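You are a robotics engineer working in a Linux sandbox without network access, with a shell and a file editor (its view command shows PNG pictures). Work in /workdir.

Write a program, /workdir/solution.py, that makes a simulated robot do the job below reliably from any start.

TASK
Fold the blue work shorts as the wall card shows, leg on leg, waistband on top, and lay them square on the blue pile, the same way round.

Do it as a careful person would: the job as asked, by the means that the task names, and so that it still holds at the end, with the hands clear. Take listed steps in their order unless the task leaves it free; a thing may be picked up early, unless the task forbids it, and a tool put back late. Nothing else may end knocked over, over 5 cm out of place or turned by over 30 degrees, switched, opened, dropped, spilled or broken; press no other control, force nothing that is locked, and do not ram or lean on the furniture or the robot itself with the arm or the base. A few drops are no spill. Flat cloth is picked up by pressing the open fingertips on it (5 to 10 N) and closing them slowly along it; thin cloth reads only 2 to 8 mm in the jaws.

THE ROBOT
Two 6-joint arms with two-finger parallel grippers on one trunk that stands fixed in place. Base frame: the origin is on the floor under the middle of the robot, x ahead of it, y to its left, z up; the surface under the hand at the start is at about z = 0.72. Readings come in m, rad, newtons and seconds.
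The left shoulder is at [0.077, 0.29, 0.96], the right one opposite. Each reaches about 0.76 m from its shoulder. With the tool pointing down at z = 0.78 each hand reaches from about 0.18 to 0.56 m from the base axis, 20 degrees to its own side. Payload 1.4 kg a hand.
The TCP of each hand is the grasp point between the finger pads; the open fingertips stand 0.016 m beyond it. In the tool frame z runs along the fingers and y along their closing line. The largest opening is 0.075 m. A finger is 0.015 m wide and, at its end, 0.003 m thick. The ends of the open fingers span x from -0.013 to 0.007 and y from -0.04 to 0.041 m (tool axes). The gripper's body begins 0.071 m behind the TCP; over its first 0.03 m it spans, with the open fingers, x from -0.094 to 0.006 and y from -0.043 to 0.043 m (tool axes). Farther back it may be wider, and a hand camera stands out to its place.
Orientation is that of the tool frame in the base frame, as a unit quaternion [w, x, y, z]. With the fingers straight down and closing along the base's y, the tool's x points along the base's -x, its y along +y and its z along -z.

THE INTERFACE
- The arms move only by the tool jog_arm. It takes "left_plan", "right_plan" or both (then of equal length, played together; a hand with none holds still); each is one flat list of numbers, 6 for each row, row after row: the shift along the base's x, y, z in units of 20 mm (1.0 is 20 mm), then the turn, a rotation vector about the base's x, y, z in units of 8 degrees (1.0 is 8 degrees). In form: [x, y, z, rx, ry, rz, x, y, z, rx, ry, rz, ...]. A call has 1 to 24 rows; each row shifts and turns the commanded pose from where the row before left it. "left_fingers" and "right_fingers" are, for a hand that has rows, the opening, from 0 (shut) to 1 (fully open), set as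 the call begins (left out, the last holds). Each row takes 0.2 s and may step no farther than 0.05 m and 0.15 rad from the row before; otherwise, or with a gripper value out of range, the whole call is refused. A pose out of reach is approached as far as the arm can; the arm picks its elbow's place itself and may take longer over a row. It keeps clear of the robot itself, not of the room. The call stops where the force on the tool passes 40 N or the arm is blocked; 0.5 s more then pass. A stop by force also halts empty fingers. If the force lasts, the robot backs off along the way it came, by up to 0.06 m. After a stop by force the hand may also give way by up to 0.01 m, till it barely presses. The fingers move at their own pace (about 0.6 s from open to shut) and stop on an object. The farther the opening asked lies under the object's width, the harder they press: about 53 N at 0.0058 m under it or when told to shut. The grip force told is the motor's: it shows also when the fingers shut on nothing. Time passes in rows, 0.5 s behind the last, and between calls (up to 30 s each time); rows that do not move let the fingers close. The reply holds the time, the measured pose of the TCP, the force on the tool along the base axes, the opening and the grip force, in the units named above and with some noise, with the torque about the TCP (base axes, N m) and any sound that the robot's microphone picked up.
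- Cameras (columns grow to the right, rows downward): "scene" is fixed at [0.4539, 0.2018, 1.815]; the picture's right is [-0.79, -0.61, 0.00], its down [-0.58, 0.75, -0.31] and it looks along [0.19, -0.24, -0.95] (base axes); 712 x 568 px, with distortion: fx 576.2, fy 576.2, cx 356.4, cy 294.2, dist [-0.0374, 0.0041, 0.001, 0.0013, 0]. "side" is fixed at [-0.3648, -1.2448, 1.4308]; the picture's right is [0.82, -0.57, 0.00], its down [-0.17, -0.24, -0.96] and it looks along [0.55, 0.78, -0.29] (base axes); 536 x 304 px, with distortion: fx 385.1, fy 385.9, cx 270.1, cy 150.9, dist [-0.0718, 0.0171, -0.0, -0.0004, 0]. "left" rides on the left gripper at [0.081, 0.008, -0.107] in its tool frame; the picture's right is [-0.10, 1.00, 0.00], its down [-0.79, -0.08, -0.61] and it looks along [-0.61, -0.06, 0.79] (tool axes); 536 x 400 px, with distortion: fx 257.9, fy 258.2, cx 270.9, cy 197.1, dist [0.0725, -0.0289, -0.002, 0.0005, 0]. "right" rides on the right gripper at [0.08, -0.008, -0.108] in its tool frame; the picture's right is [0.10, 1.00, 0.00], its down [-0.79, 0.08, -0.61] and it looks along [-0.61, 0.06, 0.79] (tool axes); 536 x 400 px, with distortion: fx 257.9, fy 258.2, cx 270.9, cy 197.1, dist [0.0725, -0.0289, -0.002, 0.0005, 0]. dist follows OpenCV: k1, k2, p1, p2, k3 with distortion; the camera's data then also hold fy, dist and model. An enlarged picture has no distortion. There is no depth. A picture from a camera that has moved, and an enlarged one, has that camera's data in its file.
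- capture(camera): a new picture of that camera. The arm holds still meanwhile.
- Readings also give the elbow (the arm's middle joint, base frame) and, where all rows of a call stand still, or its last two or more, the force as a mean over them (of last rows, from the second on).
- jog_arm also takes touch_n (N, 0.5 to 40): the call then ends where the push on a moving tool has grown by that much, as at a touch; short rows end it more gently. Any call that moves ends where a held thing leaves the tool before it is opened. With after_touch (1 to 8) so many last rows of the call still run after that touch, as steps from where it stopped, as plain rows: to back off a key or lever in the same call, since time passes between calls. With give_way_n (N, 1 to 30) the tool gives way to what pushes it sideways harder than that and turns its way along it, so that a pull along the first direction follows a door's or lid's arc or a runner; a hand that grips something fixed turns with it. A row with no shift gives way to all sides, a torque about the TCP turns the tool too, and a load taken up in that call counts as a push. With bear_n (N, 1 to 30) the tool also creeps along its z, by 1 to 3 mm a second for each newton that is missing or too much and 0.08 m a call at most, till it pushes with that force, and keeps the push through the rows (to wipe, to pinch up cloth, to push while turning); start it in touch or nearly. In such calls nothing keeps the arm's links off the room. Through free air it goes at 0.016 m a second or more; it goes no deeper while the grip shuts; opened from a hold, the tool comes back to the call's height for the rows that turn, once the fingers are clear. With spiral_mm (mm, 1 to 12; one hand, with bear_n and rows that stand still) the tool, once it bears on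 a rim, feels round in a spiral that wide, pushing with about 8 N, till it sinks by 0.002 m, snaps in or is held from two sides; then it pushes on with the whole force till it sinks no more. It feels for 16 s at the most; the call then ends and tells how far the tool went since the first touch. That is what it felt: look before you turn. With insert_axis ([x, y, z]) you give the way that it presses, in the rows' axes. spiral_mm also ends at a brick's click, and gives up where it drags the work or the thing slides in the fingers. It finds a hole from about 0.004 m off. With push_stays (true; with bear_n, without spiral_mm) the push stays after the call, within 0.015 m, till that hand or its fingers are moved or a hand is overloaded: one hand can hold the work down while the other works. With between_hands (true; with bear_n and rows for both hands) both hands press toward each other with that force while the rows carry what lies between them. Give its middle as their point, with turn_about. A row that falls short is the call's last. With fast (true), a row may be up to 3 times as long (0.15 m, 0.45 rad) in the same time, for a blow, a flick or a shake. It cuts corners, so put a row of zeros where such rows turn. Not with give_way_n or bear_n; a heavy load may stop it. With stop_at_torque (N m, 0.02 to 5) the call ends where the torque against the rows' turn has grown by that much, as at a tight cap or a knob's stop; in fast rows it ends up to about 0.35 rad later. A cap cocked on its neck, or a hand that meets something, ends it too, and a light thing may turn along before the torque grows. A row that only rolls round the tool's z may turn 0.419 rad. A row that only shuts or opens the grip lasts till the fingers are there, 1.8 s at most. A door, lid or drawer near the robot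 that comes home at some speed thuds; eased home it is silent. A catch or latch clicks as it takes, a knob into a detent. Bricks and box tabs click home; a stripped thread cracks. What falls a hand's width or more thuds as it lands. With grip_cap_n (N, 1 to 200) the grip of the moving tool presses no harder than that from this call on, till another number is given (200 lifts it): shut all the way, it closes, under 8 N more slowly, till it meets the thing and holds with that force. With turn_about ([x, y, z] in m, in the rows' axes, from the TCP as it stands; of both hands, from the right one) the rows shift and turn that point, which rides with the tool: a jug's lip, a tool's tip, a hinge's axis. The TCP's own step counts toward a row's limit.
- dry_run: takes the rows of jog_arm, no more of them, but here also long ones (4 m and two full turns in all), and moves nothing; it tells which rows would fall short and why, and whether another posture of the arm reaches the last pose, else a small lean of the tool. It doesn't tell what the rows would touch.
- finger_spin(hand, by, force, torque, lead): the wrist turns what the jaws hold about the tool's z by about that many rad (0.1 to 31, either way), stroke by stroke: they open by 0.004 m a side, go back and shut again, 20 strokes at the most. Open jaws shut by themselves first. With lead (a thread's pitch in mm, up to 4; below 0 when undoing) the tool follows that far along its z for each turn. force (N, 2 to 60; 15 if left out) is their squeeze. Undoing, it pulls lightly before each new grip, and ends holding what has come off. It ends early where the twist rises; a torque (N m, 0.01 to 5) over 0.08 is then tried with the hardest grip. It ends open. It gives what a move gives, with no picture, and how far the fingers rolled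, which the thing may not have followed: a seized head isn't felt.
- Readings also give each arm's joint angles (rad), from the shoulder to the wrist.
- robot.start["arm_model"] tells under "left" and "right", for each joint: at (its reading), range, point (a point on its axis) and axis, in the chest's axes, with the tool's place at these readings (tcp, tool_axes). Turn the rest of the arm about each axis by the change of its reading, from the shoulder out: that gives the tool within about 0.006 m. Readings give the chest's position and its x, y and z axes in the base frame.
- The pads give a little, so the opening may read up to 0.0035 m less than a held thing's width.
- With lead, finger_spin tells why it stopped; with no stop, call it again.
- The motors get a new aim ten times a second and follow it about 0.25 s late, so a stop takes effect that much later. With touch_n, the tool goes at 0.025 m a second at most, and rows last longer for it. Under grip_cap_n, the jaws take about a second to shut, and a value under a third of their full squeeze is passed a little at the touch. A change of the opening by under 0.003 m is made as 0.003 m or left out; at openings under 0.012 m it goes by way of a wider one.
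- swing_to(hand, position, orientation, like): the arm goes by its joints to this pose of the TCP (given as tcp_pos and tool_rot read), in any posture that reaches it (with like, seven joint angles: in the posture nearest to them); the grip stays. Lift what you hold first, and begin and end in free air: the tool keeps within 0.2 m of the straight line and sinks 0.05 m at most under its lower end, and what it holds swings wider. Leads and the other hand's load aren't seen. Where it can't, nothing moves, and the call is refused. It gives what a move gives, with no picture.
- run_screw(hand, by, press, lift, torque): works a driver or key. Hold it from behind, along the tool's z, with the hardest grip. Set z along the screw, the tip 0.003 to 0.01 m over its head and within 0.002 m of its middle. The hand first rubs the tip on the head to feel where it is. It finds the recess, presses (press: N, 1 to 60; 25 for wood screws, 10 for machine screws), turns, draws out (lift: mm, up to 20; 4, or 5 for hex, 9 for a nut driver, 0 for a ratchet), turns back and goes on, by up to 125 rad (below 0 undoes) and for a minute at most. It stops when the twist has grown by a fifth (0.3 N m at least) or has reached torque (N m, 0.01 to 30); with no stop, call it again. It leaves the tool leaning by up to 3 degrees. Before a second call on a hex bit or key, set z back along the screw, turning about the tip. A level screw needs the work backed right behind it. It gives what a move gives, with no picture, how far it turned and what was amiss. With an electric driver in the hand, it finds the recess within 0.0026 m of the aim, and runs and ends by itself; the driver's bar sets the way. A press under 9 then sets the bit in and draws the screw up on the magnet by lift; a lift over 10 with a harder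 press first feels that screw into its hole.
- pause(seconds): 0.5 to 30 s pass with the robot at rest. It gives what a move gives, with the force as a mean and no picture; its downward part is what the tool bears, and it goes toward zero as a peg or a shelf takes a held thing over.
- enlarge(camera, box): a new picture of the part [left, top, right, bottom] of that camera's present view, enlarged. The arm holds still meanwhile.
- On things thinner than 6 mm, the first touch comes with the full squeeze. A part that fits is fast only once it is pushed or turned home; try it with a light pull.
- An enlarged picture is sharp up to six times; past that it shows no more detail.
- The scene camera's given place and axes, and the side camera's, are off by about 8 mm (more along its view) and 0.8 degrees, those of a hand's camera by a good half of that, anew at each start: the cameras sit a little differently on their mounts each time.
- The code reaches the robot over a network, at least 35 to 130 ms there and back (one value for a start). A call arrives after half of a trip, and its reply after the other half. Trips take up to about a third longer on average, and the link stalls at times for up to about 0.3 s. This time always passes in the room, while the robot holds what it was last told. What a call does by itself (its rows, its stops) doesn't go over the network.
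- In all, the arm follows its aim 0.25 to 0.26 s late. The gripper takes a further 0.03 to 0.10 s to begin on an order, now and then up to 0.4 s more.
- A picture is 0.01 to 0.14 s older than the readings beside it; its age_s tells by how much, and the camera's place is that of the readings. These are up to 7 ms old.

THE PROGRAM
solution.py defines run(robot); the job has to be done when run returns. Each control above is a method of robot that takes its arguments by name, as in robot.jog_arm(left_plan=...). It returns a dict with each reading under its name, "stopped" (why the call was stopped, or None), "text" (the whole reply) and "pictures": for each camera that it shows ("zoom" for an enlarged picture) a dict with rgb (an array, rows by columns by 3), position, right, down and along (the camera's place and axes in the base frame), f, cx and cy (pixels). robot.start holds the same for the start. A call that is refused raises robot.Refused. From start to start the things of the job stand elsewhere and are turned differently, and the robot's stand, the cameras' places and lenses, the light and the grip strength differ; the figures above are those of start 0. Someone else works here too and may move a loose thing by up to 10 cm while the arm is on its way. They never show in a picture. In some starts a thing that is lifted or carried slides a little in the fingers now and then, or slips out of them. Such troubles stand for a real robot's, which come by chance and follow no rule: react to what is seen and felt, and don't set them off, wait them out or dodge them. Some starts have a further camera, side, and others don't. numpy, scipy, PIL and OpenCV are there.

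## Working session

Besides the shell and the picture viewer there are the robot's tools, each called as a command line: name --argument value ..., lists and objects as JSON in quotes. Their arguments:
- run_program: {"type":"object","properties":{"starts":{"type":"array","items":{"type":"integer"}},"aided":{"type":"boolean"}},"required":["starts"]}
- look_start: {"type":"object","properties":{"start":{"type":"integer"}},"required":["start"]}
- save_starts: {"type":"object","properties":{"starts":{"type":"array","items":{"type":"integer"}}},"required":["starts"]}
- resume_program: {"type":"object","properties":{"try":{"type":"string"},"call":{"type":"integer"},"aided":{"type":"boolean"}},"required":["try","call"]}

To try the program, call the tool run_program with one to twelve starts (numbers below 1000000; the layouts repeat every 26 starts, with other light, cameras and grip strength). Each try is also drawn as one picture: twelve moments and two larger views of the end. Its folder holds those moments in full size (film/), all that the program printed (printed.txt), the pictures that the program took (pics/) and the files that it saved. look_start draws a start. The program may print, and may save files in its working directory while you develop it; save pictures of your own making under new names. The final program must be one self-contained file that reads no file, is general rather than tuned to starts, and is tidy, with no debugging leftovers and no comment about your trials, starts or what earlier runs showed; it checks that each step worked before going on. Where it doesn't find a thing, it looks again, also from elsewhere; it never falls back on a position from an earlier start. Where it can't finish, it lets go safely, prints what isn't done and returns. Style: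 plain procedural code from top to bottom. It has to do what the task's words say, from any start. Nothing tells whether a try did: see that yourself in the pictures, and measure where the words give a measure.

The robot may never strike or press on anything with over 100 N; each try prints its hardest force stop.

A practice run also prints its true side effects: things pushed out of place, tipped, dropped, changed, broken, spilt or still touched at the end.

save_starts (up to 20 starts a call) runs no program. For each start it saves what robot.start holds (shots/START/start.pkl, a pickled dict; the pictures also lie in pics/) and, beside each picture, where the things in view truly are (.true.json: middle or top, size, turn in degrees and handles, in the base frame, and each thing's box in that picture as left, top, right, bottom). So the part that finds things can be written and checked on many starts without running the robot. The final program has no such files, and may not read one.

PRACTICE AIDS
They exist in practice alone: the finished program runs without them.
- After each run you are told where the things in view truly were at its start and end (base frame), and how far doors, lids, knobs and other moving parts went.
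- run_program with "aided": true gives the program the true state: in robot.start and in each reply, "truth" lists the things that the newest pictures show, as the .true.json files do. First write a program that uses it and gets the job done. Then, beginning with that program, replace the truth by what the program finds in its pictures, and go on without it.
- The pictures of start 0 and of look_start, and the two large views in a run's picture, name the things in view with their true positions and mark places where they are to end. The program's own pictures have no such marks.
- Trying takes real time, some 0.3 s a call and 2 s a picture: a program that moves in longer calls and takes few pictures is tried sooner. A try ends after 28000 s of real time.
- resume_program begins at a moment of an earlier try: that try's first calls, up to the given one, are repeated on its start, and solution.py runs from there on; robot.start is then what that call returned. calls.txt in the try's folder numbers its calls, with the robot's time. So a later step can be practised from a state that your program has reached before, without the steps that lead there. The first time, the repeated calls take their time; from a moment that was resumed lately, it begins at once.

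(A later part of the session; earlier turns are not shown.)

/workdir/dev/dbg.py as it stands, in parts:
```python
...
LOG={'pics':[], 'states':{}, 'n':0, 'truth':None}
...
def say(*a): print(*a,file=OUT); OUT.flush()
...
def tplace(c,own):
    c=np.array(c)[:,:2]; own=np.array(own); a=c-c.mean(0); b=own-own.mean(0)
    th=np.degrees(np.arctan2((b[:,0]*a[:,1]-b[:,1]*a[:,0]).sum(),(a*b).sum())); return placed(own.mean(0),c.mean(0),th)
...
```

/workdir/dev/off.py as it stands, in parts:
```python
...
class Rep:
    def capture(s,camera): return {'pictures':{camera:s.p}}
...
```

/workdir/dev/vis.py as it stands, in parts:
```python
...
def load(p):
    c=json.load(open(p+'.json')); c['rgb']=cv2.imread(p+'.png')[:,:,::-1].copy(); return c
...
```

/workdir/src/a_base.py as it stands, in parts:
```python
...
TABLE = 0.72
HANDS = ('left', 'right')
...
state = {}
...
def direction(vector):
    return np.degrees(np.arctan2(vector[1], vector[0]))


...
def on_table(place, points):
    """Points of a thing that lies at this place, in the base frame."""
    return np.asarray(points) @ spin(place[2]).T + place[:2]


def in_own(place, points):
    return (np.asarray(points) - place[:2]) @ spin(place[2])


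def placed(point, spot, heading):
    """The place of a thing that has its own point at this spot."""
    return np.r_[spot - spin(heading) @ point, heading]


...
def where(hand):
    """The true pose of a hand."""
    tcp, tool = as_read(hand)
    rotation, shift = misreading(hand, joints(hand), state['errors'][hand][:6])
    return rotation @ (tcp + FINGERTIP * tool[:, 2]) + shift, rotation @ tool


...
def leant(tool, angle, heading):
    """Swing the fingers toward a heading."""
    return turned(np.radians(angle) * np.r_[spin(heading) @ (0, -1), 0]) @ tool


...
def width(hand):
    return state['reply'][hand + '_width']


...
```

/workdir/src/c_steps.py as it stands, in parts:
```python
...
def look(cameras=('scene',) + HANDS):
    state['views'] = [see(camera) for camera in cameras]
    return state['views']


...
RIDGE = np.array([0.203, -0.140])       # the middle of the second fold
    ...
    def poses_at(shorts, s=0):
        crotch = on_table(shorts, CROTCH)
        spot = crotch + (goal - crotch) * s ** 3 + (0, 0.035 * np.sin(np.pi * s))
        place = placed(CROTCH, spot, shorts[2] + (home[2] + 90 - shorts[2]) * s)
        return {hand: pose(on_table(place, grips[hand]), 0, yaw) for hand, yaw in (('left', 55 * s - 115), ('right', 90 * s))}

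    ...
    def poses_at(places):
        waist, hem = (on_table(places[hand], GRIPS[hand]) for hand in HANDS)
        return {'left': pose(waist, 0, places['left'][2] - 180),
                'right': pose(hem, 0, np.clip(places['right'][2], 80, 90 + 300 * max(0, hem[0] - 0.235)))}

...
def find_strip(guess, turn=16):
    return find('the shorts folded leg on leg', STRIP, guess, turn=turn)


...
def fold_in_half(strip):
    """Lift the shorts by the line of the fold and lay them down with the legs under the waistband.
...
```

View /workdir/out/a.png

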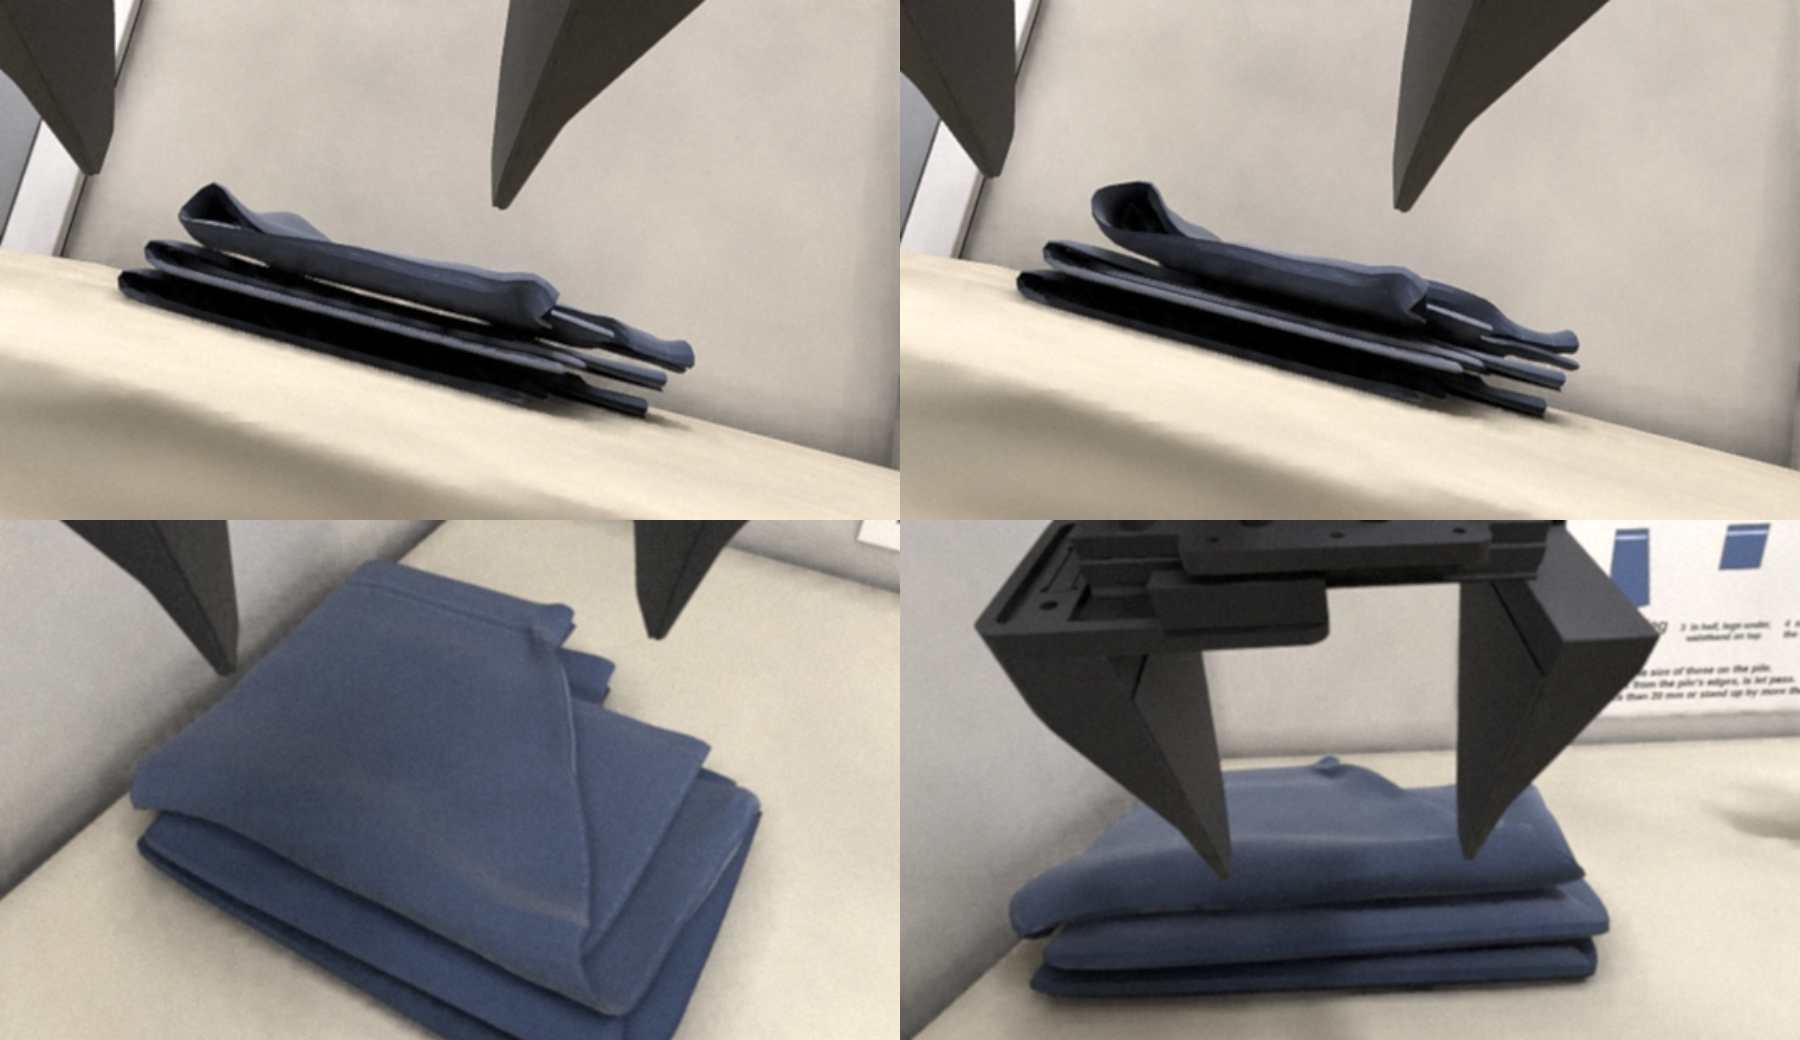

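```bash
cd /workdir && grep -n "" runs/037_start17/log.txt | sed -n '/#125 /,$p' | cut -c1-230 | head -70
```

```text
179:#125 TRUTH slide [[0.197, -0.073, 0.736], [0.193, -0.086, 0.722], [0.686, -0.05, 0.724], [0.679, -0.052, 0.735]] top 0.745 centre [0.456 0.044] open 0.5
180:#125 locate find_strip ['s', 'l', 'r'] guess [  0.261   0.239 -12.   ] -> [  0.25    0.228 -10.579] agree 1.00 differ 0.00 doubt [0.033 0.027 0.097] n 595
181:#126 find_pile    t=150.2 l p=[0.258 0.36  1.033] e=[-2. -0.  3.] r=[ 0. -1. -0.] z=[ 0.28  0.15 -0.95] F=[0.8, 0.1, 0.6] w=0.075
182:#126 find_pile    t=150.2 r p=[ 0.379 -0.023  1.032] e=[-1. -4.  2.] r=[ 0. -0. -0.] z=[ 0.21  0.43 -0.88] F=[-5.4, -3.8, -4.9] w=0.0749
183:#129 TRUTH find_pile [[0.197, -0.073, 0.736], [0.193, -0.086, 0.722], [0.686, -0.05, 0.724], [0.679, -0.052, 0.735]] top 0.745 centre [0.456 0.044] open 0.5
184:#130 find_pile    t=152.4 l p=[0.289 0.312 1.032] e=[-1.  1.  2.] r=[ 0.  0. -0.] z=[ 0.31  0.15 -0.94] F=[0.4, 1.0, 2.0] w=0.075
185:#131 TRUTH find_pile [[0.197, -0.073, 0.736], [0.193, -0.086, 0.722], [0.686, -0.05, 0.724], [0.679, -0.052, 0.735]] top 0.745 centre [0.456 0.044] open 0.5
186:#131 locate find_pile ['s', 'l', 'r', 'l'] guess [ 0.432  0.461 -0.634] -> [ 0.433  0.462 -1.069] agree 0.82 differ 0.00 doubt [0.039 0.037 0.213] n 528
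187:#132 stand_back   t=157.6 l p=[0.253 0.26  1.05 ] e=[-2.  0. -0.] r=[-0.  0.  0.] z=[ 0.31 -0.15 -0.94] F=[-0.7, 2.5, -2.9] w=0.075
188:#132 stand_back   t=157.6 r p=[ 0.253 -0.258  1.049] e=[-2.  2. -1.] r=[-0.  0.  0.] z=[ 0.31  0.14 -0.94] F=[-1.3, 1.1, -1.0] w=0.0749
189:#133 hover        t=161.9 l p=[0.446 0.155 0.795] e=[ 3. -1.  5.] r=[ 0. -1. -0.] z=[-0.   -0.08 -1.  ] F=[2.9, -1.0, 0.3] w=0.075
190:#133 hover        t=161.9 r p=[ 0.409 -0.052  0.796] e=[ 5. -2.  6.] r=[ 1. -1. -0.] z=[ 0.08  0.35 -0.93] F=[2.2, 2.3, 1.2] w=0.0749
191:#136 TRUTH approach [[0.197, -0.073, 0.736], [0.193, -0.086, 0.722], [0.686, -0.05, 0.724], [0.679, -0.052, 0.735]] top 0.745 centre [0.456 0.044] open 0.5
192:#136 locate find_strip ['s', 'l', 'r'] guess [  0.25    0.228 -10.579] -> [  0.248   0.227 -10.617] agree 0.84 differ 0.00 doubt [0.04  0.022 0.106] n 521
193:#137 press        t=164.1 l p=[0.441 0.155 0.725] e=[-0. -0.  2.] r=[ 0. -0. -0.] z=[-0.02 -0.08 -1.  ] F=[0.5, -0.8, 2.0] w=0.075
194:#137 press        t=164.1 r p=[ 0.4   -0.05   0.729] e=[-3.  1.  6.] r=[-0.  0.  1.] z=[ 0.05  0.33 -0.94] F=[-0.9, -1.8, 6.8] w=0.075
195:#138 press        t=166.0 l p=[0.444 0.149 0.718] e=[ 2. -5. -5.] r=[-1. -0. -0.] z=[-0.01 -0.11 -0.99] F=[-2.4, 1.9, 8.3] w=0.075
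196:#138 press        t=166.0 r p=[ 0.4   -0.049  0.729] e=[-3.  2.  6.] r=[-0.  0.  0.] z=[ 0.05  0.33 -0.94] F=[-2.2, -3.4, 9.2] w=0.075
197:#139 pinch        t=168.6 l p=[0.451 0.142 0.717] e=[ 10. -13.  -6.] r=[-3. -1.  0.] z=[ 0.01 -0.14 -0.99] F=[-2.4, 2.1, 10.6] w=0.0069
198:#139 pinch        t=168.6 r p=[ 0.409 -0.04   0.728] e=[ 6. 12.  5.] r=[ 1. -1.  0.] z=[ 0.08  0.36 -0.93] F=[-3.2, -2.3, 10.4] w=0.0086
199:#140 fold_in_half t=169.7 l p=[0.449 0.148 0.787] e=[ -3.  -7. -33.] r=[-1.  1.  0.] z=[ 0.1  -0.13 -0.99] F=[1.3, 0.3, -2.1] w=0.0066
200:#140 fold_in_half t=169.7 r p=[ 0.407 -0.046  0.798] e=[ -6.   6. -22.] r=[-0.  1.  0.] z=[ 0.17  0.31 -0.94] F=[0.1, 1.4, -3.0] w=0.0083
201:#141 fold_in_half t=173.1 l p=[ 0.66  -0.013  1.027] e=[ -9.   1. -13.] r=[ 2.  3. -0.] z=[ 0.73 -0.42 -0.54] F=[3.5, -2.9, -1.0] w=0.0062
202:#141 fold_in_half t=173.1 r p=[ 0.579 -0.201  1.032] e=[-4.  5. -8.] r=[-0.  1.  1.] z=[ 0.87 -0.01 -0.49] F=[-3.8, 0.1, -2.1] w=0.0086
203:#142 fold_in_half t=178.0 l p=[0.388 0.112 0.764] e=[ 2. -1.  4.] r=[ 0. -0. -0.] z=[ 0.42 -0.28 -0.86] F=[1.7, -2.2, -0.9] w=0.0062
204:#142 fold_in_half t=178.0 r p=[ 0.306 -0.074  0.769] e=[5. 5. 9.] r=[ 1. -1.  0.] z=[ 0.58  0.13 -0.8 ] F=[-0.4, -1.1, 1.5] w=0.0085
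205:#143 fold_in_half t=178.9 r p=[ 0.304 -0.075  0.767] e=[4. 4. 7.] r=[ 0. -1.  0.] z=[ 0.58  0.13 -0.81] F=[0.6, 1.2, 0.9] w=0.0454
206:#144 fold_in_half t=182.3 r p=[ 0.381 -0.018  1.033] e=[ 1. -0.  3.] r=[-0. -1. -0.] z=[ 0.21  0.42 -0.88] F=[-4.6, -3.9, -3.5] w=0.0454
207:#147 TRUTH lay_on_pile [[0.389, -0.172, 0.721], [0.411, -0.183, 0.721], [0.57, -0.114, 0.724], [0.548, -0.122, 0.732]] top 0.79 centre [ 0.424 -0.008] open 0.32
208:#147 LAYERS hitch [ -38. -350.] B-B' [-25.   0.] A-A' [-16. -17.] B' [  41. -154.] edges [ -33. -481.   58. -477.] heading -24.4 top 0.79
209:TOW [-0.038 -0.35 ] -23.0 [-0.095  0.12 ] umax 0.028 end heading 0.1
210:#148 lay_on_pile  t=185.8 l p=[0.446 0.345 0.799] e=[-9. -3. -6.] r=[-1.  1.  0.] z=[ 0.48 -0.08 -0.87] F=[2.2, 1.0, -1.8] w=0.0062
211:#151 TRUTH lay_on_pile [[0.343, 0.084, 0.721], [0.359, 0.066, 0.721], [0.535, 0.076, 0.724], [0.511, 0.077, 0.731]] top 0.828 centre [0.437 0.224] open 0.3
212:#151 LAYERS hitch [  16. -117.] B-B' [-24.   1.] A-A' [-17. -17.] B' [  41. -156.] edges [ -47. -232.   78. -254.] heading -45.6 top 0.828
213:#151 locate lay_on_pile ['s', 'r'] guess [  0.431   0.192 -44.268] -> [  0.434   0.205 -48.504] agree 0.75 differ 0.02 doubt [0.103 0.093 0.478] n 128
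214:TOW [ 0.016 -0.117] -47.43569238329055 [-0.096  0.105] umax 0.052 end heading -0.0
215:#152 lay_on_pile  t=188.0 l p=[0.473 0.439 0.796] e=[-12. -11.  -9.] r=[-2.  2. -0.] z=[ 0.53 -0.01 -0.85] F=[-3.6, -3.6, 0.0] w=0.0062
216:#155 TRUTH lay_on_pile [[0.37, 0.156, 0.722], [0.394, 0.145, 0.721], [0.572, 0.165, 0.724], [0.549, 0.164, 0.73]] top 0.826 centre [0.468 0.304] open 0.3
217:#155 LAYERS hitch [ 40. -22.] B-B' [-25.  -9.] A-A' [-16. -17.] B' [  40. -158.] edges [ -15. -153.  105. -164.] heading -42.4 top 0.826
218:#155 locate lay_on_pile ['s', 'r'] guess [  0.46    0.297 -47.605] -> [  0.46    0.286 -45.288] agree 0.73 differ 0.02 doubt [0.105 0.1   0.484] n 114
219:TOW [ 0.04  -0.022] -44.21962296296213 [-0.099  0.115] umax 0.043 end heading 0.1
220:#156 lay_on_pile  t=191.4 l p=[0.327 0.585 0.777] e=[10. -8. -3.] r=[-1. -1. -2.] z=[ 0.31  0.59 -0.75] F=[4.3, -0.2, -0.7] w=0.0061
221:#157 lay_on_pile  t=192.3 l p=[0.321 0.594 0.774] e=[4. 1. 4.] r=[-0. -1. -0.] z=[ 0.29  0.61 -0.74] F=[3.6, -1.3, 0.3] w=0.0062
222:#160 TRUTH lay_on_pile [[0.467, 0.294, 0.758], [0.487, 0.315, 0.754], [0.595, 0.457, 0.753], [0.578, 0.441, 0.762]] top 0.802 centre [0.42  0.485] open 0.32
223:#160 LAYERS hitch [-114.  129.] B-B' [-21. -20.] A-A' [-18. -14.] B' [  40. -159.] edges [16. -3. 22. 25.] heading 3.2 top 0.802
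224:#161 lay_on_pile  t=193.6 l p=[0.31  0.602 0.774] e=[-7.  9.  4.] r=[1. 1. 2.] z=[ 0.25  0.64 -0.73] F=[0.9, -0.1, 1.4] w=0.0451
225:#162 lay_on_pile  t=197.1 l p=[0.248 0.375 1.03 ] e=[-12.  13.  -0.] r=[ 3. -0.  2.] z=[ 0.26  0.22 -0.94] F=[2.0, 1.3, 0.9] w=0.0451
226:#165 TRUTH lay_on_pile [[0.467, 0.294, 0.758], [0.487, 0.315, 0.754], [0.595, 0.457, 0.753], [0.578, 0.441, 0.762]] top 0.781 centre [0.42  0.485] open 0.33
227:#165 LAYERS hitch [-183.  -91.] B-B' [-21. -20.] A-A' [-18. -14.] B' [  40. -159.] edges [-2. -3. 22. 25.] heading 3.2 top 0.781
228:#165 STICKS 10.7
229:#166 entry        t=199.5 l p=[0.311 0.583 0.826] e=[-12.   9.   1.] r=[3. 2. 1.] z=[-0.2   0.3  -0.93] F=[-5.3, -3.3, -0.7] w=0.0
230:#167 press        t=201.1 l p=[0.322 0.579 0.772] e=[-1.  5.  4.] r=[0. 0. 1.] z=[-0.17  0.26 -0.95] F=[-0.7, 1.0, 1.9] w=0.0
231:#168 press        t=203.1 l p=[0.321 0.583 0.759] e=[-2.  9. -9.] r=[-0.  0.  0.] z=[-0.16  0.26 -0.95] F=[-1.6, -3.8, 9.1] w=0.0
232:#169 lift         t=204.4 l p=[0.318 0.581 0.818] e=[ -4.   7. -30.] r=[-1.  0.  0.] z=[-0.17  0.25 -0.95] F=[2.1, 1.2, -1.7] w=0.0
233:#170 entry        t=205.4 l p=[0.323 0.507 0.827] e=[1. 3. 2.] r=[0. 0. 0.] z=[-0.17  0.26 -0.95] F=[2.7, 2.0, -0.6] w=0.0
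234:#171 press        t=206.9 l p=[0.321 0.505 0.772] e=[-0.  1.  4.] r=[ 0. -1. -0.] z=[-0.15  0.27 -0.95] F=[-1.1, -0.4, 0.8] w=0.0
235:#172 press        t=208.9 l p=[0.32  0.509 0.758] e=[ -2.   5. -10.] r=[-0. -1. -1.] z=[-0.15  0.26 -0.95] F=[-0.6, -3.2, 10.0] w=0.0
236:#173 lift         t=210.2 l p=[0.316 0.51  0.82 ] e=[ -5.   6. -28.] r=[-1. -0. -0.] z=[-0.16  0.25 -0.95] F=[0.0, -0.7, -3.1] w=0.0
237:#174 entry        t=211.2 l p=[0.322 0.437 0.826] e=[2. 2. 1.] r=[ 0. -0.  0.] z=[-0.16  0.27 -0.95] F=[4.9, 2.2, -0.4] w=0.0
238:#175 press        t=212.8 l p=[0.321 0.434 0.772] e=[ 1. -0.  4.] r=[ 0. -0. -0.] z=[-0.16  0.27 -0.95] F=[-0.7, 0.4, 0.3] w=0.0
239:#176 press        t=214.7 l p=[0.318 0.439 0.757] e=[ -2.   5. -11.] r=[ 0. -0. -1.] z=[-0.16  0.27 -0.95] F=[-0.7, -1.9, 10.1] w=0.0
240:#177 lift         t=216.2 l p=[0.315 0.439 0.821] e=[ -5.   5. -27.] r=[-0.  0. -0.] z=[-0.17  0.26 -0.95] F=[0.0, 0.7, -1.1] w=0.0
241:#178 entry        t=217.1 l p=[0.32  0.379 0.826] e=[1. 5. 1.] r=[ 0. -0.  0.] z=[-0.16  0.27 -0.95] F=[0.6, 1.3, 0.1] w=0.0
242:#179 press        t=218.7 l p=[0.319 0.375 0.773] e=[-0.  1.  5.] r=[ 0. -0.  0.] z=[-0.16  0.27 -0.95] F=[-0.7, -0.3, 1.2] w=0.0
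243:#180 press        t=220.7 l p=[0.319 0.38  0.756] e=[ -0.   5. -12.] r=[-0. -1. -1.] z=[-0.15  0.26 -0.95] F=[-0.7, -1.2, 10.4] w=0.0
244:#181 lift         t=222.1 l p=[0.313 0.378 0.82 ] e=[ -6.   4. -28.] r=[-1.  0. -0.] z=[-0.17  0.25 -0.95] F=[0.1, -0.3, -1.4] w=0.0
245:#182 entry        t=224.3 l p=[0.262 0.362 1.031] e=[2. 0. 1.] r=[ 0. -0.  0.] z=[ 0.27  0.16 -0.95] F=[-0.3, -1.6, -2.8] w=0.0749
246:#185 TRUTH entry [[0.466, 0.294, 0.758], [0.487, 0.315, 0.754], [0.595, 0.457, 0.753], [0.578, 0.44, 0.762]] top 0.782 centre [0.42  0.486] open 0.33
247:#185 LAYERS hitch [-169. -103.] B-B' [-22. -20.] A-A' [-18. -15.] B' [  40. -159.] edges [-3. -3. 22. 25.] heading 3.2 top 0.782
```

```bash
cd /workdir && cat > dev/k10.py <<'EOF'
"second fold: pinch places against the resulting fold line"
exec(open('/workdir/dev/off.py').read())
import re
def fitp(c,own):
    c=np.array(c)[:,:2]; own=np.array(own); a=c-c.mean(0); b=own-own.mean(0)
    th=np.degrees(np.arctan2((b[:,0]*a[:,1]-b[:,1]*a[:,0]).sum(),(a*b).sum())); return placed(own.mean(0),c.mean(0),th)
rows=[]
for R in sys.argv[1:]:
  for d in sorted(glob.glob(f'/workdir/runs/{R}_*'),key=lambda s:int(s.split('start')[1])):
    L=pickle.load(open(d+'/log.pkl','rb')); T=open(d+'/log.txt').read().split('\n'); fr=L['frame']
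    tr={p['n']:t for p in L['pics'] for t in p['truth'] or [] if 'own_corners' in t}
    mv=[(int(m[1]),m[2],m[3],np.array(m[4].split(),float),float(l.split('w=')[1])) for l in T if (m:=re.match(r'#(\d+) (\S+) +t=\S+ (\w) p=\[(.*?)\]',l))]
    npin=[m[0] for m in mv if m[1]=='pinch' and 0.004<m[4]<0.02]
    if not npin: continue
    n=npin[-1]; t0=tr[max(k for k in tr if k<n)]; after=[k for k in tr if k>n]
    if not after or tr[after[0]]['lies_open']>0.4: continue
    t1=tr[after[min(len(after)-1,4)]]; P=lambda t:on_table(fr,np.array(t['own_corners']+[t['neck']])[:,:2])
    c=P(t0); S=fitp(c[[1,2,4]],[(0,-.317),(.479,-.196),(.479,-.005)])
    at=lambda k,h:in_own(S,[m[3] for m in mv if m[0]==k and m[2]==h][0][:2])*1e3
    est=[np.array(m[1].split(),float) for l in T if (m:=re.match(r'#\d+ locate .*-> \[(.*?)\]',l)) and int(l[1:].split()[0])<n][-1]
    e=in_own(S,on_table(est,RIDGE))*1e3-RIDGE*1e3; o0=in_own(S,c)*1e3
    c1=P(t1); W=fitp(c1[[2,4]],o0[[2,4]]/1e3); o1=in_own(W,c1)*1e3
    def line(k):
        dd=o1[k]-o0[k]; mid=(o1[k]+o0[k])/2; return direction(dd), mid[0]+(mid[1]+140)*dd[1]/dd[0]
    w=[m[4]*1e3 for m in mv if m[0]==n]
    print(f"{d.split('/')[-1]:12s} est {e.round()} {est[2]-S[2]:4.1f} press {at(n-1,'l').round()} {at(n-1,'r').round()} shut {at(n,'l').round()} {at(n,'r').round()} w {w[0]:.1f} {w[1]:.1f} before B' {o0[1].round()} B {(o0[0]-o0[1]).round()} A {(o0[3]-o0[2]).round()} after B' {o1[1].round()} B {o1[0].round()} A {(o1[3]-o1[2]).round()} line {line(1)[0]:.1f} {line(1)[1]:.0f} | {line(0)[0]:.1f} {line(0)[1]:.0f}")
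    rows.append([at(n-1,'l')[0],at(n-1,'r')[0],at(n,'l')[0],at(n,'r')[0],*w,*line(1),*line(0),S[2],o1[0][1],o1[1][1]])
r=np.array(rows); print(r.mean(0).round(1),'\n',r.std(0).round(1))
for name,x in (('press du',r[:,0]-r[:,1]),('shut du',r[:,2]-r[:,3]),('dw',r[:,4]-r[:,5]),('wl',r[:,4]),('wr',r[:,5]),('heading',r[:,10])): print(name,[np.corrcoef(x,r[:,k])[0,1].round(2) for k in (6,8,11,12)])
EOF
python dev/k10.py 030 037
```

```text
030_start1   est [ 5. -1.] -1.1 press [212. -40.] [ 207. -240.] shut [223. -44.] [ 217. -227.] w 7.7 8.8 before B' [   5. -312.] B [-2. 18.] A [-3.  8.] after B' [ 373. -327.] B [ 300. -288.] A [-14.  -6.] line -2.3 196 | 1.3 148
030_start3   est [14.  4.] -0.2 press [221. -34.] [ 218. -237.] shut [231. -38.] [ 223. -223.] w 7.7 6.7 before B' [  12. -307.] B [11. 10.] A [10. 33.] after B' [ 418. -309.] B [ 379. -300.] A [ 4. 35.] line -0.2 216 | -0.3 202
030_start4   est [15.  5.] -1.7 press [226. -32.] [ 219. -232.] shut [235. -37.] [ 227. -223.] w 6.6 11.9 before B' [  10. -306.] B [4. 8.] A [-1. 11.] after B' [ 441. -302.] B [ 412. -296.] A [-5. 15.] line 0.5 224 | 0.4 212
030_start6   est [ 2. -0.] -1.5 press [212. -35.] [ 198. -243.] shut [232. -41.] [ 207. -230.] w 7.6 8.6 before B' [   5. -312.] B [-3. 14.] A [-4. -1.] after B' [ 355. -329.] B [ 350. -313.] A [-10.  -8.] line -2.7 188 | -2.4 183
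030_start7   est [  9. -10.]  1.1 press [210. -48.] [ 215. -251.] shut [221. -53.] [ 222. -239.] w 6.2 7.0 before B' [  10. -308.] B [5. 9.] A [ 6. 21.] after B' [ 404. -301.] B [ 366. -297.] A [-6. 22.] line 1.1 204 | 0.4 189
030_start8   est [9. 3.]  0.4 press [218. -33.] [ 216. -236.] shut [233. -35.] [ 220. -225.] w 6.1 9.3 before B' [  10. -311.] B [ 9. 14.] A [14. 36.] after B' [ 391. -309.] B [ 355. -294.] A [-5. 37.] line 0.3 200 | 0.4 186
030_start9   est [6. 6.] -0.6 press [212. -32.] [ 209. -234.] shut [226. -37.] [ 214. -222.] w 7.2 7.9 before B' [  10. -312.] B [ 2. 21.] A [ 9. 25.] after B' [ 378. -315.] B [ 342. -295.] A [-3. 20.] line -0.6 196 | -0.8 179
030_start10  est [13.  7.]  0.3 press [218. -30.] [ 220. -232.] shut [230. -35.] [ 227. -220.] w 7.2 5.7 before B' [  13. -308.] B [ 9. 16.] A [16. 43.] after B' [ 432. -301.] B [ 389. -297.] A [ 9. 37.] line 1.0 219 | -0.6 207
030_start13  est [ 9. -4.]  3.3 press [211. -40.] [ 219. -246.] shut [218. -44.] [ 225. -232.] w 7.8 7.3 before B' [  12. -309.] B [ 8. 21.] A [15. 47.] after B' [ 432. -299.] B [ 381. -270.] A [ 4. 38.] line 1.4 218 | 2.7 194
030_start19  est [16.  3.] -2.9 press [226. -36.] [ 216. -237.] shut [239. -39.] [ 219. -225.] w 8.2 6.5 before B' [  10. -305.] B [ 2. 20.] A [-6. 10.] after B' [ 399. -335.] B [ 343. -296.] A [-18.   2.] line -4.4 218 | -1.7 182
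037_start1   est [3. 0.] -0.1 press [209. -37.] [ 208. -241.] shut [220. -41.] [ 217. -227.] w 9.9 7.4 before B' [   1. -316.] B [ 4. 13.] A [-3.  3.] after B' [ 386. -309.] B [ 361. -294.] A [-6.  4.] line 1.1 190 | 1.4 179
037_start3   est [-0.  2.]  0.2 press [206. -37.] [ 204. -240.] shut [218. -42.] [ 210. -228.] w 8.2 7.7 before B' [   1. -316.] B [ 2. 17.] A [-6.  3.] after B' [ 417. -294.] B [ 376. -286.] A [-2. 13.] line 3.0 200 | 2.1 184
037_start4   est [ 3. -6.]  0.2 press [210. -44.] [ 206. -247.] shut [221. -49.] [ 214. -235.] w 8.1 6.8 before B' [   2. -315.] B [12.  0.] A [-4. -4.] after B' [ 399. -307.] B [ 360. -325.] A [ -6. -14.] line 1.2 197 | -1.8 192
037_start5   est [0. 1.] -0.4 press [206. -37.] [ 204. -242.] shut [218. -42.] [ 209. -231.] w 8.3 6.2 before B' [   0. -316.] B [ 3. 17.] A [-5.  1.] after B' [ 359. -326.] B [ 342. -296.] A [-16. -13.] line -1.5 184 | 0.6 171
037_start6   est [-0.  2.] -0.3 press [205. -36.] [ 200. -239.] shut [216. -41.] [ 209. -226.] w 10.0 6.7 before B' [   1. -317.] B [-1. 22.] A [-4.  2.] after B' [ 373. -310.] B [ 359. -290.] A [-6.  5.] line 1.0 184 | 0.6 178
037_start7   est [3. 1.] -0.3 press [207. -37.] [ 205. -241.] shut [220. -41.] [ 212. -229.] w 8.6 8.6 before B' [   1. -316.] B [ 1. 21.] A [-3.  5.] after B' [ 383. -317.] B [ 346. -290.] A [-6.  1.] line -0.2 193 | 1.0 171
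037_start10  est [0. 3.] -0.4 press [207. -35.] [ 204. -238.] shut [221. -39.] [ 211. -226.] w 8.7 7.6 before B' [   1. -316.] B [ 0. 19.] A [-3.  1.] after B' [ 415. -296.] B [ 379. -285.] A [-1.  9.] line 2.7 200 | 1.6 186
037_start11  est [ 6. -1.]  1.2 press [211. -39.] [ 214. -239.] shut [225. -44.] [ 219. -229.] w 8.2 8.6 before B' [   2. -315.] B [13.  9.] A [ 2. 14.] after B' [ 423. -293.] B [ 367. -296.] A [-3. 14.] line 2.9 204 | 1.6 186
037_start13  est [2. 2.] -0.3 press [210. -34.] [ 205. -239.] shut [226. -37.] [ 211. -227.] w 6.7 8.4 before B' [   3. -314.] B [ 9. 15.] A [-0.  7.] after B' [ 413. -319.] B [ 375. -305.] A [ 4. 16.] line -0.7 210 | -0.9 196
037_start14  est [-0. -1.] -0.1 press [203. -38.] [ 203. -242.] shut [217. -45.] [ 212. -231.] w 7.3 8.7 before B' [  -0. -317.] B [ 6. 16.] A [-4.  0.] after B' [ 366. -316.] B [ 328. -300.] A [-13.  -9.] line 0.2 182 | 0.2 167
037_start17  est [-1. -0.] -0.6 press [207. -41.] [ 198. -244.] shut [215. -47.] [ 205. -233.] w 6.9 8.6 before B' [   1. -316.] B [ 2. 14.] A [-7. -3.] after B' [ 350. -309.] B [ 326. -305.] A [-19. -15.] line 1.2 172 | -0.4 166
037_start19  est [1. 1.] -0.2 press [207. -35.] [ 206. -240.] shut [221. -40.] [ 214. -224.] w 7.8 6.1 before B' [   0. -316.] B [ 2. 21.] A [-5. 11.] after B' [ 422. -299.] B [ 381. -284.] A [ 1. 23.] line 2.3 204 | 1.8 187
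[ 211.5  208.7  223.9  215.7    7.8    7.8    0.3  200.     0.3  183.8  -11.  -295.5 -310.1] 
 [ 6.2  6.9  6.6  6.2  1.   1.3  1.8 13.4  1.3 14.1  1.4 10.7 11.6]
press du [np.float64(-0.55), np.float64(-0.65), np.float64(-0.5), np.float64(-0.59)]
shut du [np.float64(-0.59), np.float64(-0.69), np.float64(-0.48), np.float64(-0.61)]
dw [np.float64(0.08), np.float64(0.12), np.float64(0.15), np.float64(-0.01)]
wl [np.float64(0.12), np.float64(0.29), np.float64(0.2), np.float64(-0.02)]
wr [np.float64(-0.03), np.float64(0.03), np.float64(-0.06), np.float64(-0.01)]
heading [np.float64(-0.06), np.float64(-0.11), np.float64(-0.2), np.float64(-0.08)]
```

```bash
cd /workdir && cat > dev/z2.py <<'EOF'
_m2=move
REF={}
def track(tag):
    LOG['truth']=None; state['robot'].capture(camera='scene'); t=LOG['truth']
    if not t: return
    c=np.array(t['own_corners']+[t['neck']]); c[:,:2]=on_table(LOG['frame'],c[:,:2])
    if 'S' not in REF: REF['S']=tplace(c[[1,2,4]],[(0,-.317),(.479,-.196),(.479,-.005)])
    S=REF['S']; o=np.c_[in_own(S,c[:,:2]),c[:,2]-TABLE]*1e3; h=[np.r_[in_own(S,where(k)[0][:2]),where(k)[0][2]-TABLE]*1e3 for k in HANDS]
    d=lambda a,b:np.linalg.norm(a-b).round()
    say('TRACK',f'{tag:12s}',"B'",o[1].round(),'B',(o[0]-o[1]).round(),"A'",o[2].round(),'A',(o[3]-o[2]).round(),'N',o[4].round(),'L',h[0].round(),'R',h[1].round(),"LN RA' RA RB' RB",d(h[0],o[4]),d(h[1],o[2]),d(h[1],o[3]),d(h[1],o[1]),d(h[1],o[0]),'w',width('left'),width('right'))
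def move(way,*a,**kw):
    who=sys._getframe(1).f_code.co_name
    if who=='fold_in_half' and len(way)==6:
        for k in (0,2,4): ok=_m2(way[k:k+2],*a,**kw); track('lay')
        return ok
    ok=_m2(way,*a,**kw)
    if who in('press','pinch','fold_in_half'): track(who)
    return ok
def entry():
    global find_pile
    find_pile=lambda g:(g,None)
    look(); strip=find_strip(placed(RIDGE,np.array([0.44,0.05]),-12),20); fold_in_half(strip)
EOF
python dev/mk.py dev dev/z2.py 037_start17:132 037_start19:132 037_start14:132 037_start13:132
```

```text
(no output)
```

resume_program --try "037_start17" --call 132 --aided true

```text
start 17: the program ran to its end; ended at 187 s after 28 calls; force stops 0; side effects: work shorts is still touched; picture: runs/040_start17/film.png
truly, at the start (base frame, m): blue work shorts middle [0.471, -0.055, 0.723], its own corners (two of the hem, then the upper outer ends) [[0.233, 0.262, 0.726], [0.233, -0.372, 0.726], [0.712, -0.254, 0.727], [0.712, 0.139, 0.731]], the middle of its top edge [0.713, -0.055, 0.722], 100% lying open; folded blue work shorts middle [0.441, 0.457, 0.744], turned -91.0 degrees
truly, at the end (base frame, m): blue work shorts middle [0.428, -0.008, 0.734], its own corners (two of the hem, then the upper outer ends) [[0.406, -0.169, 0.721], [0.413, -0.188, 0.722], [0.571, -0.106, 0.724], [0.558, -0.116, 0.737]], the middle of its top edge [0.625, 0.065, 0.739], 31% lying open; folded blue work shorts middle [0.441, 0.457, 0.744], turned -91.0 degrees; folded blue work shorts middle [0.421, 0.457, 0.728], turned -93.0 degrees
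```

resume_program --try "037_start19" --call 132 --aided true

```text
start 19: the program ran to its end; ended at 193 s after 28 calls; force stops 0; side effects: work shorts is still touched; picture: runs/041_start19/film.png
truly, at the start (base frame, m): blue work shorts middle [0.434, 0.077, 0.723], its own corners (two of the hem, then the upper outer ends) [[0.202, 0.398, 0.726], [0.191, -0.236, 0.726], [0.672, -0.126, 0.727], [0.679, 0.267, 0.731]], the middle of its top edge [0.676, 0.073, 0.722], 100% lying open; folded blue work shorts middle [0.406, 0.598, 0.744], turned -85.0 degrees; folded blue work shorts middle [0.387, 0.597, 0.728], turned -87.0 degrees
truly, at the end (base frame, m): blue work shorts middle [0.452, 0.122, 0.734], its own corners (two of the hem, then the upper outer ends) [[0.453, -0.033, 0.721], [0.491, -0.061, 0.722], [0.576, 0.008, 0.725], [0.582, 0.027, 0.739]], the middle of its top edge [0.64, 0.195, 0.727], 31% lying open; folded blue work shorts middle [0.406, 0.598, 0.744], turned -85.0 degrees; folded blue work shorts middle [0.387, 0.597, 0.728], turned -87.0 degrees
```

```bash
cd /workdir; for d in runs/040_* runs/041_*; do echo $d; grep TRACK $d/log.txt | sed 's/\. / /g; s/\.\]/]/g; s/  */ /g; s/\.0 / /g'; done
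```

```text
runs/040_start17
TRACK press B' [ 1 -316 2] B [ 2 14 14] A' [ 480 -195 4] A [-6 -4 11] N [477 -7 15] L [205 -37 5] R [ 201 -245 10] LN RA' RA RB' RB 273 284 277 212 206 w 0.075 0.075
TRACK press B' [ 1 -315 2] B [ 2 14 14] A' [ 480 -195 3] A [-6 -4 12] N [477 -7 16] L [209 -41 -2] R [ 201 -243 9] LN RA' RA RB' RB 270 284 277 212 207 w 0.075 0.075
TRACK pinch B' [ 39 -312 6] B [ 0 26 16] A' [ 470 -193 5] A [-13 -7 13] N [462 -11 25] L [221 -47 -3] R [ 206 -231 8] LN RA' RA RB' RB 245 266 253 186 176 w 0.0066 0.0088
TRACK fold_in_half B' [ 71 -324 4] B [-2 20 13] A' [ 443 -186 4] A [-12 -7 11] N [437 -3 22] L [215 -39 66] R [ 205 -237 79] LN RA' RA RB' RB 230 255 239 176 163 w 0.0066 0.0086
TRACK fold_in_half B' [ 395 -424 144] B [-11 14 3] A' [ 465 -293 53] A [ 26 -32 31] N [ 538 -143 90] L [ 448 -162 306] R [ 404 -362 311] LN RA' RA RB' RB 234 274 246 178 172 w 0.0059 0.0088
TRACK lay B' [ 334 -410 80] B [-12 14 4] A' [ 414 -284 1] A [ 4 -28 11] N [ 466 -131 15] L [ 402 -153 242] R [ 358 -351 249] LN RA' RA RB' RB 237 263 248 181 175 w 0.0059 0.0088
TRACK lay B' [ 254 -388 1] B [-18 17 0] A' [ 408 -281 2] A [ 2 -18 8] N [ 438 -109 11] L [ 296 -124 158] R [ 255 -323 162] LN RA' RA RB' RB 205 225 219 173 169 w 0.0059 0.0086
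TRACK lay B' [ 233 -382 1] B [-10 18 0] A' [ 372 -272 4] A [-12 -12 14] N [395 -94 20] L [159 -89 45] R [ 110 -285 46] LN RA' RA RB' RB 238 266 252 163 145 w 0.0058 0.0086
TRACK fold_in_half B' [ 232 -381 1] B [-10 18 0] A' [ 372 -272 4] A [-11 -12 13] N [396 -94 19] L [159 -88 45] R [ 109 -285 46] LN RA' RA RB' RB 239 266 253 162 144 w 0.0058 0.0446
TRACK fold_in_half B' [ 231 -380 2] B [-10 17 -1] A' [ 372 -272 4] A [-11 -12 13] N [395 -94 19] L [158 -88 45] R [ 176 -221 314] LN RA' RA RB' RB 238 370 355 354 346 w 0.0058 0.0446
runs/041_start19
TRACK press B' [ 0 -316 3] B [ 2 22 12] A' [ 480 -198 4] A [-5 11 15] N [477 -3 8] L [205 -34 10] R [ 203 -243 7] LN RA' RA RB' RB 274 281 279 215 207 w 0.0748 0.0751
TRACK press B' [ 3 -317 2] B [ 2 22 13] A' [ 480 -198 4] A [-5 11 15] N [477 -3 8] L [206 -34 9] R [ 204 -240 6] LN RA' RA RB' RB 273 280 277 215 207 w 0.0748 0.0751
TRACK pinch B' [ 29 -305 3] B [11 28 16] A' [ 467 -201 5] A [-7 12 14] N [466 -6 11] L [219 -39 9] R [ 213 -228 6] LN RA' RA RB' RB 249 255 250 200 181 w 0.0082 0.0065
TRACK fold_in_half B' [ 46 -302 3] B [11 23 10] A' [ 438 -200 5] A [-6 12 14] N [441 -4 9] L [213 -33 75] R [ 211 -234 73] LN RA' RA RB' RB 239 240 233 192 171 w 0.0082 0.0061
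TRACK fold_in_half B' [ 415 -264 114] B [-19 27 15] A' [ 472 -175 67] A [23 8 19] N [493 10 62] L [434 9 307] R [ 418 -198 312] LN RA' RA RB' RB 252 252 240 208 188 w 0.0078 0.0061
TRACK lay B' [ 344 -259 50] B [-13 28 17] A' [ 410 -174 3] A [23 10 12] N [453 12 1] L [389 11 242] R [ 373 -194 247] LN RA' RA RB' RB 249 248 242 210 189 w 0.0078 0.0061
TRACK lay B' [ 343 -256 1] B [-87 33 1] A' [ 407 -175 3] A [15 15 12] N [449 14 2] L [282 19 158] R [ 268 -184 161] LN RA' RA RB' RB 229 211 214 191 164 w 0.0078 0.0061
TRACK lay B' [ 297 -242 2] B [-43 18 -1] A' [ 363 -156 5] A [ 2 19 14] N [384 40 7] L [138 35 46] R [ 119 -165 50] LN RA' RA RB' RB 249 249 250 201 156 w 0.0078 0.0054
TRACK fold_in_half B' [ 295 -242 2] B [-42 18 -1] A' [ 363 -156 5] A [ 2 20 14] N [384 40 7] L [138 35 46] R [ 118 -167 49] LN RA' RA RB' RB 249 249 250 198 154 w 0.0078 0.0452
TRACK fold_in_half B' [ 294 -242 2] B [-43 19 -1] A' [ 362 -156 5] A [ 2 20 14] N [384 40 7] L [137 35 46] R [ 152 -133 314] LN RA' RA RB' RB 249 375 363 360 341 w 0.0078 0.0452
```

```bash
cd /workdir && cat > dev/z3.py <<'EOF'
def track(tag):
    LOG['truth']=None; state['robot'].capture(camera='scene'); t=LOG['truth']
    c=np.array(t['own_corners']+[t['neck']]); c[:,:2]=on_table(LOG['frame'],c[:,:2]); L,R=where('left')[0],where('right')[0]
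    d=lambda a,b:int(np.linalg.norm(a-b)*1e3)
    v=np.array([d(L,c[4]),d(R,c[2]),d(R,c[3]),d(R,c[1]),d(R,c[0])]); return v
_m2=move; D={}
def move(way,*a,**kw):
    who=sys._getframe(1).f_code.co_name; ok=_m2(way,*a,**kw)
    if who=='press' and 'bear_n' in kw: D['0']=track(''); D['F']=[state['reply'][h+'_wrist_force'][2] for h in HANDS]
    if who=='fold_in_half' and len(way)==3 and 'left' in way[0]: print(VAR,"gathered LN RA' RA RB' RB",D['0']-track(''),D['F'],width('left'),width('right'))
    return ok
_p=pinch
def pinch(places,again,poses_at,opening,force,thick):
    def at(pl): return {h:(t,leant(R,VAR['lean'],pl[2])) for h,(t,R) in poses_at(pl).items()}
    return _p(places,again,at,VAR['open'],VAR['F'],0.003)
def entry():
    global find_pile
    find_pile=lambda g:(g,None)
    look(); strip=find_strip(placed(RIDGE,np.array([0.44,0.05]),-12),20); fold_in_half(strip); look(['scene'])
    t=LOG['truth']; c=np.array(t['own_corners']+[t['neck']])[:,:2]; W=tplace(c[[2,4]],[(.479,-.196),(.479,-.005)]); o=in_own(W,c)*1e3
    print("B'",o[1].round(),'B',o[0].round(),'A',(o[3]-o[2]).round())
EOF
cat > dev/var.sh <<'EOF'
#!/bin/bash
# var.sh "dict" entry.py resumes...
cd /workdir; echo "VAR=$1" > /tmp/var.py; shift; python dev/mk.py dev /tmp/var.py "$@"
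EOF
chmod +x dev/var.sh; dev/var.sh "dict(F=15,lean=0,open=1)" dev/z3.py 037_start17:132 037_start19:132
```

```text
(no output)
```

resume_program --try "037_start17" --call 132 --aided true

```text
start 17: the program ran to its end; ended at 185 s after 19 calls; force stops 0; side effects: work shorts is still touched; picture: runs/042_start17/film.png
truly, at the start (base frame, m): blue work shorts middle [0.471, -0.055, 0.723], its own corners (two of the hem, then the upper outer ends) [[0.233, 0.262, 0.726], [0.233, -0.372, 0.726], [0.712, -0.254, 0.727], [0.712, 0.139, 0.731]], the middle of its top edge [0.713, -0.055, 0.722], 100% lying open; folded blue work shorts middle [0.441, 0.457, 0.744], turned -91.0 degrees
truly, at the end (base frame, m): blue work shorts middle [0.43, -0.006, 0.734], its own corners (two of the hem, then the upper outer ends) [[0.396, -0.174, 0.721], [0.409, -0.185, 0.724], [0.575, -0.107, 0.724], [0.551, -0.12, 0.73]], the middle of its top edge [0.627, 0.057, 0.746], 31% lying open; folded blue work shorts middle [0.441, 0.457, 0.744], turned -91.0 degrees; folded blue work shorts middle [0.421, 0.457, 0.728], turned -93.0 degrees
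{'F': 15, 'lean': 0, 'open': 1} gathered LN RA' RA RB' RB [31  3 27 34 35] [12.2, 15.0] 0.0066 0.0086
B' [ 344. -311.] B [ 329. -304.] A [-19. -20.]
```

resume_program --try "037_start19" --call 132 --aided true

```text
start 19: the program ran to its end; ended at 191 s after 19 calls; force stops 0; side effects: work shorts is still touched; picture: runs/043_start19/film.png
truly, at the start (base frame, m): blue work shorts middle [0.434, 0.077, 0.723], its own corners (two of the hem, then the upper outer ends) [[0.202, 0.398, 0.726], [0.191, -0.236, 0.726], [0.672, -0.126, 0.727], [0.679, 0.267, 0.731]], the middle of its top edge [0.676, 0.073, 0.722], 100% lying open; folded blue work shorts middle [0.406, 0.598, 0.744], turned -85.0 degrees; folded blue work shorts middle [0.387, 0.597, 0.728], turned -87.0 degrees
truly, at the end (base frame, m): blue work shorts middle [0.449, 0.121, 0.734], its own corners (two of the hem, then the upper outer ends) [[0.444, -0.037, 0.721], [0.48, -0.067, 0.722], [0.574, 0.007, 0.725], [0.579, 0.026, 0.74]], the middle of its top edge [0.638, 0.193, 0.727], 31% lying open; folded blue work shorts middle [0.406, 0.598, 0.744], turned -85.0 degrees; folded blue work shorts middle [0.387, 0.597, 0.728], turned -87.0 degrees
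{'F': 15, 'lean': 0, 'open': 1} gathered LN RA' RA RB' RB [20 25 32  6 18] [13.1, 12.7] 0.0078 0.0082
B' [ 414. -299.] B [ 370. -283.] A [-1. 20.]
```

```bash
cd /workdir; dev/var.sh "dict(F=9,lean=3,open=1)" dev/z3.py 037_start17:132 037_start19:132
```

```text
(no output)
```

resume_program --try "037_start17" --call 132 --aided true

```text
start 17: the program ran to its end; ended at 186 s after 19 calls; force stops 0; side effects: work shorts is still touched; picture: runs/044_start17/film.png
truly, at the start (base frame, m): blue work shorts middle [0.471, -0.055, 0.723], its own corners (two of the hem, then the upper outer ends) [[0.233, 0.262, 0.726], [0.233, -0.372, 0.726], [0.712, -0.254, 0.727], [0.712, 0.139, 0.731]], the middle of its top edge [0.713, -0.055, 0.722], 100% lying open; folded blue work shorts middle [0.441, 0.457, 0.744], turned -91.0 degrees
truly, at the end (base frame, m): blue work shorts middle [0.435, -0.007, 0.733], its own corners (two of the hem, then the upper outer ends) [[0.401, -0.174, 0.721], [0.409, -0.195, 0.729], [0.589, -0.098, 0.724], [0.574, -0.11, 0.732]], the middle of its top edge [0.634, 0.075, 0.742], 32% lying open; folded blue work shorts middle [0.441, 0.457, 0.744], turned -91.0 degrees; folded blue work shorts middle [0.421, 0.457, 0.728], turned -93.0 degrees
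{'F': 9, 'lean': 3, 'open': 1} gathered LN RA' RA RB' RB [31 -8 12 33 34] [8.3, 10.5] 0.007 0.0074
B' [ 329. -329.] B [ 316. -311.] A [-11. -15.]
```

resume_program --try "037_start19" --call 132 --aided true

```text
start 19: the program ran to its end; ended at 187 s after 19 calls; force stops 0; side effects: work shorts is still touched; picture: runs/045_start19/film.png
truly, at the start (base frame, m): blue work shorts middle [0.434, 0.077, 0.723], its own corners (two of the hem, then the upper outer ends) [[0.202, 0.398, 0.726], [0.191, -0.236, 0.726], [0.672, -0.126, 0.727], [0.679, 0.267, 0.731]], the middle of its top edge [0.676, 0.073, 0.722], 100% lying open; folded blue work shorts middle [0.406, 0.598, 0.744], turned -85.0 degrees; folded blue work shorts middle [0.387, 0.597, 0.728], turned -87.0 degrees
truly, at the end (base frame, m): blue work shorts middle [0.459, 0.12, 0.733], its own corners (two of the hem, then the upper outer ends) [[0.453, -0.033, 0.721], [0.488, -0.063, 0.722], [0.595, 0.009, 0.724], [0.592, 0.031, 0.745]], the middle of its top edge [0.649, 0.198, 0.732], 32% lying open; folded blue work shorts middle [0.406, 0.598, 0.744], turned -85.0 degrees; folded blue work shorts middle [0.387, 0.597, 0.728], turned -87.0 degrees
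{'F': 9, 'lean': 3, 'open': 1} gathered LN RA' RA RB' RB [18 13 24  5 18] [9.1, 8.6] 0.0071 0.0065
B' [ 396. -297.] B [ 354. -278.] A [-9. 20.]
```

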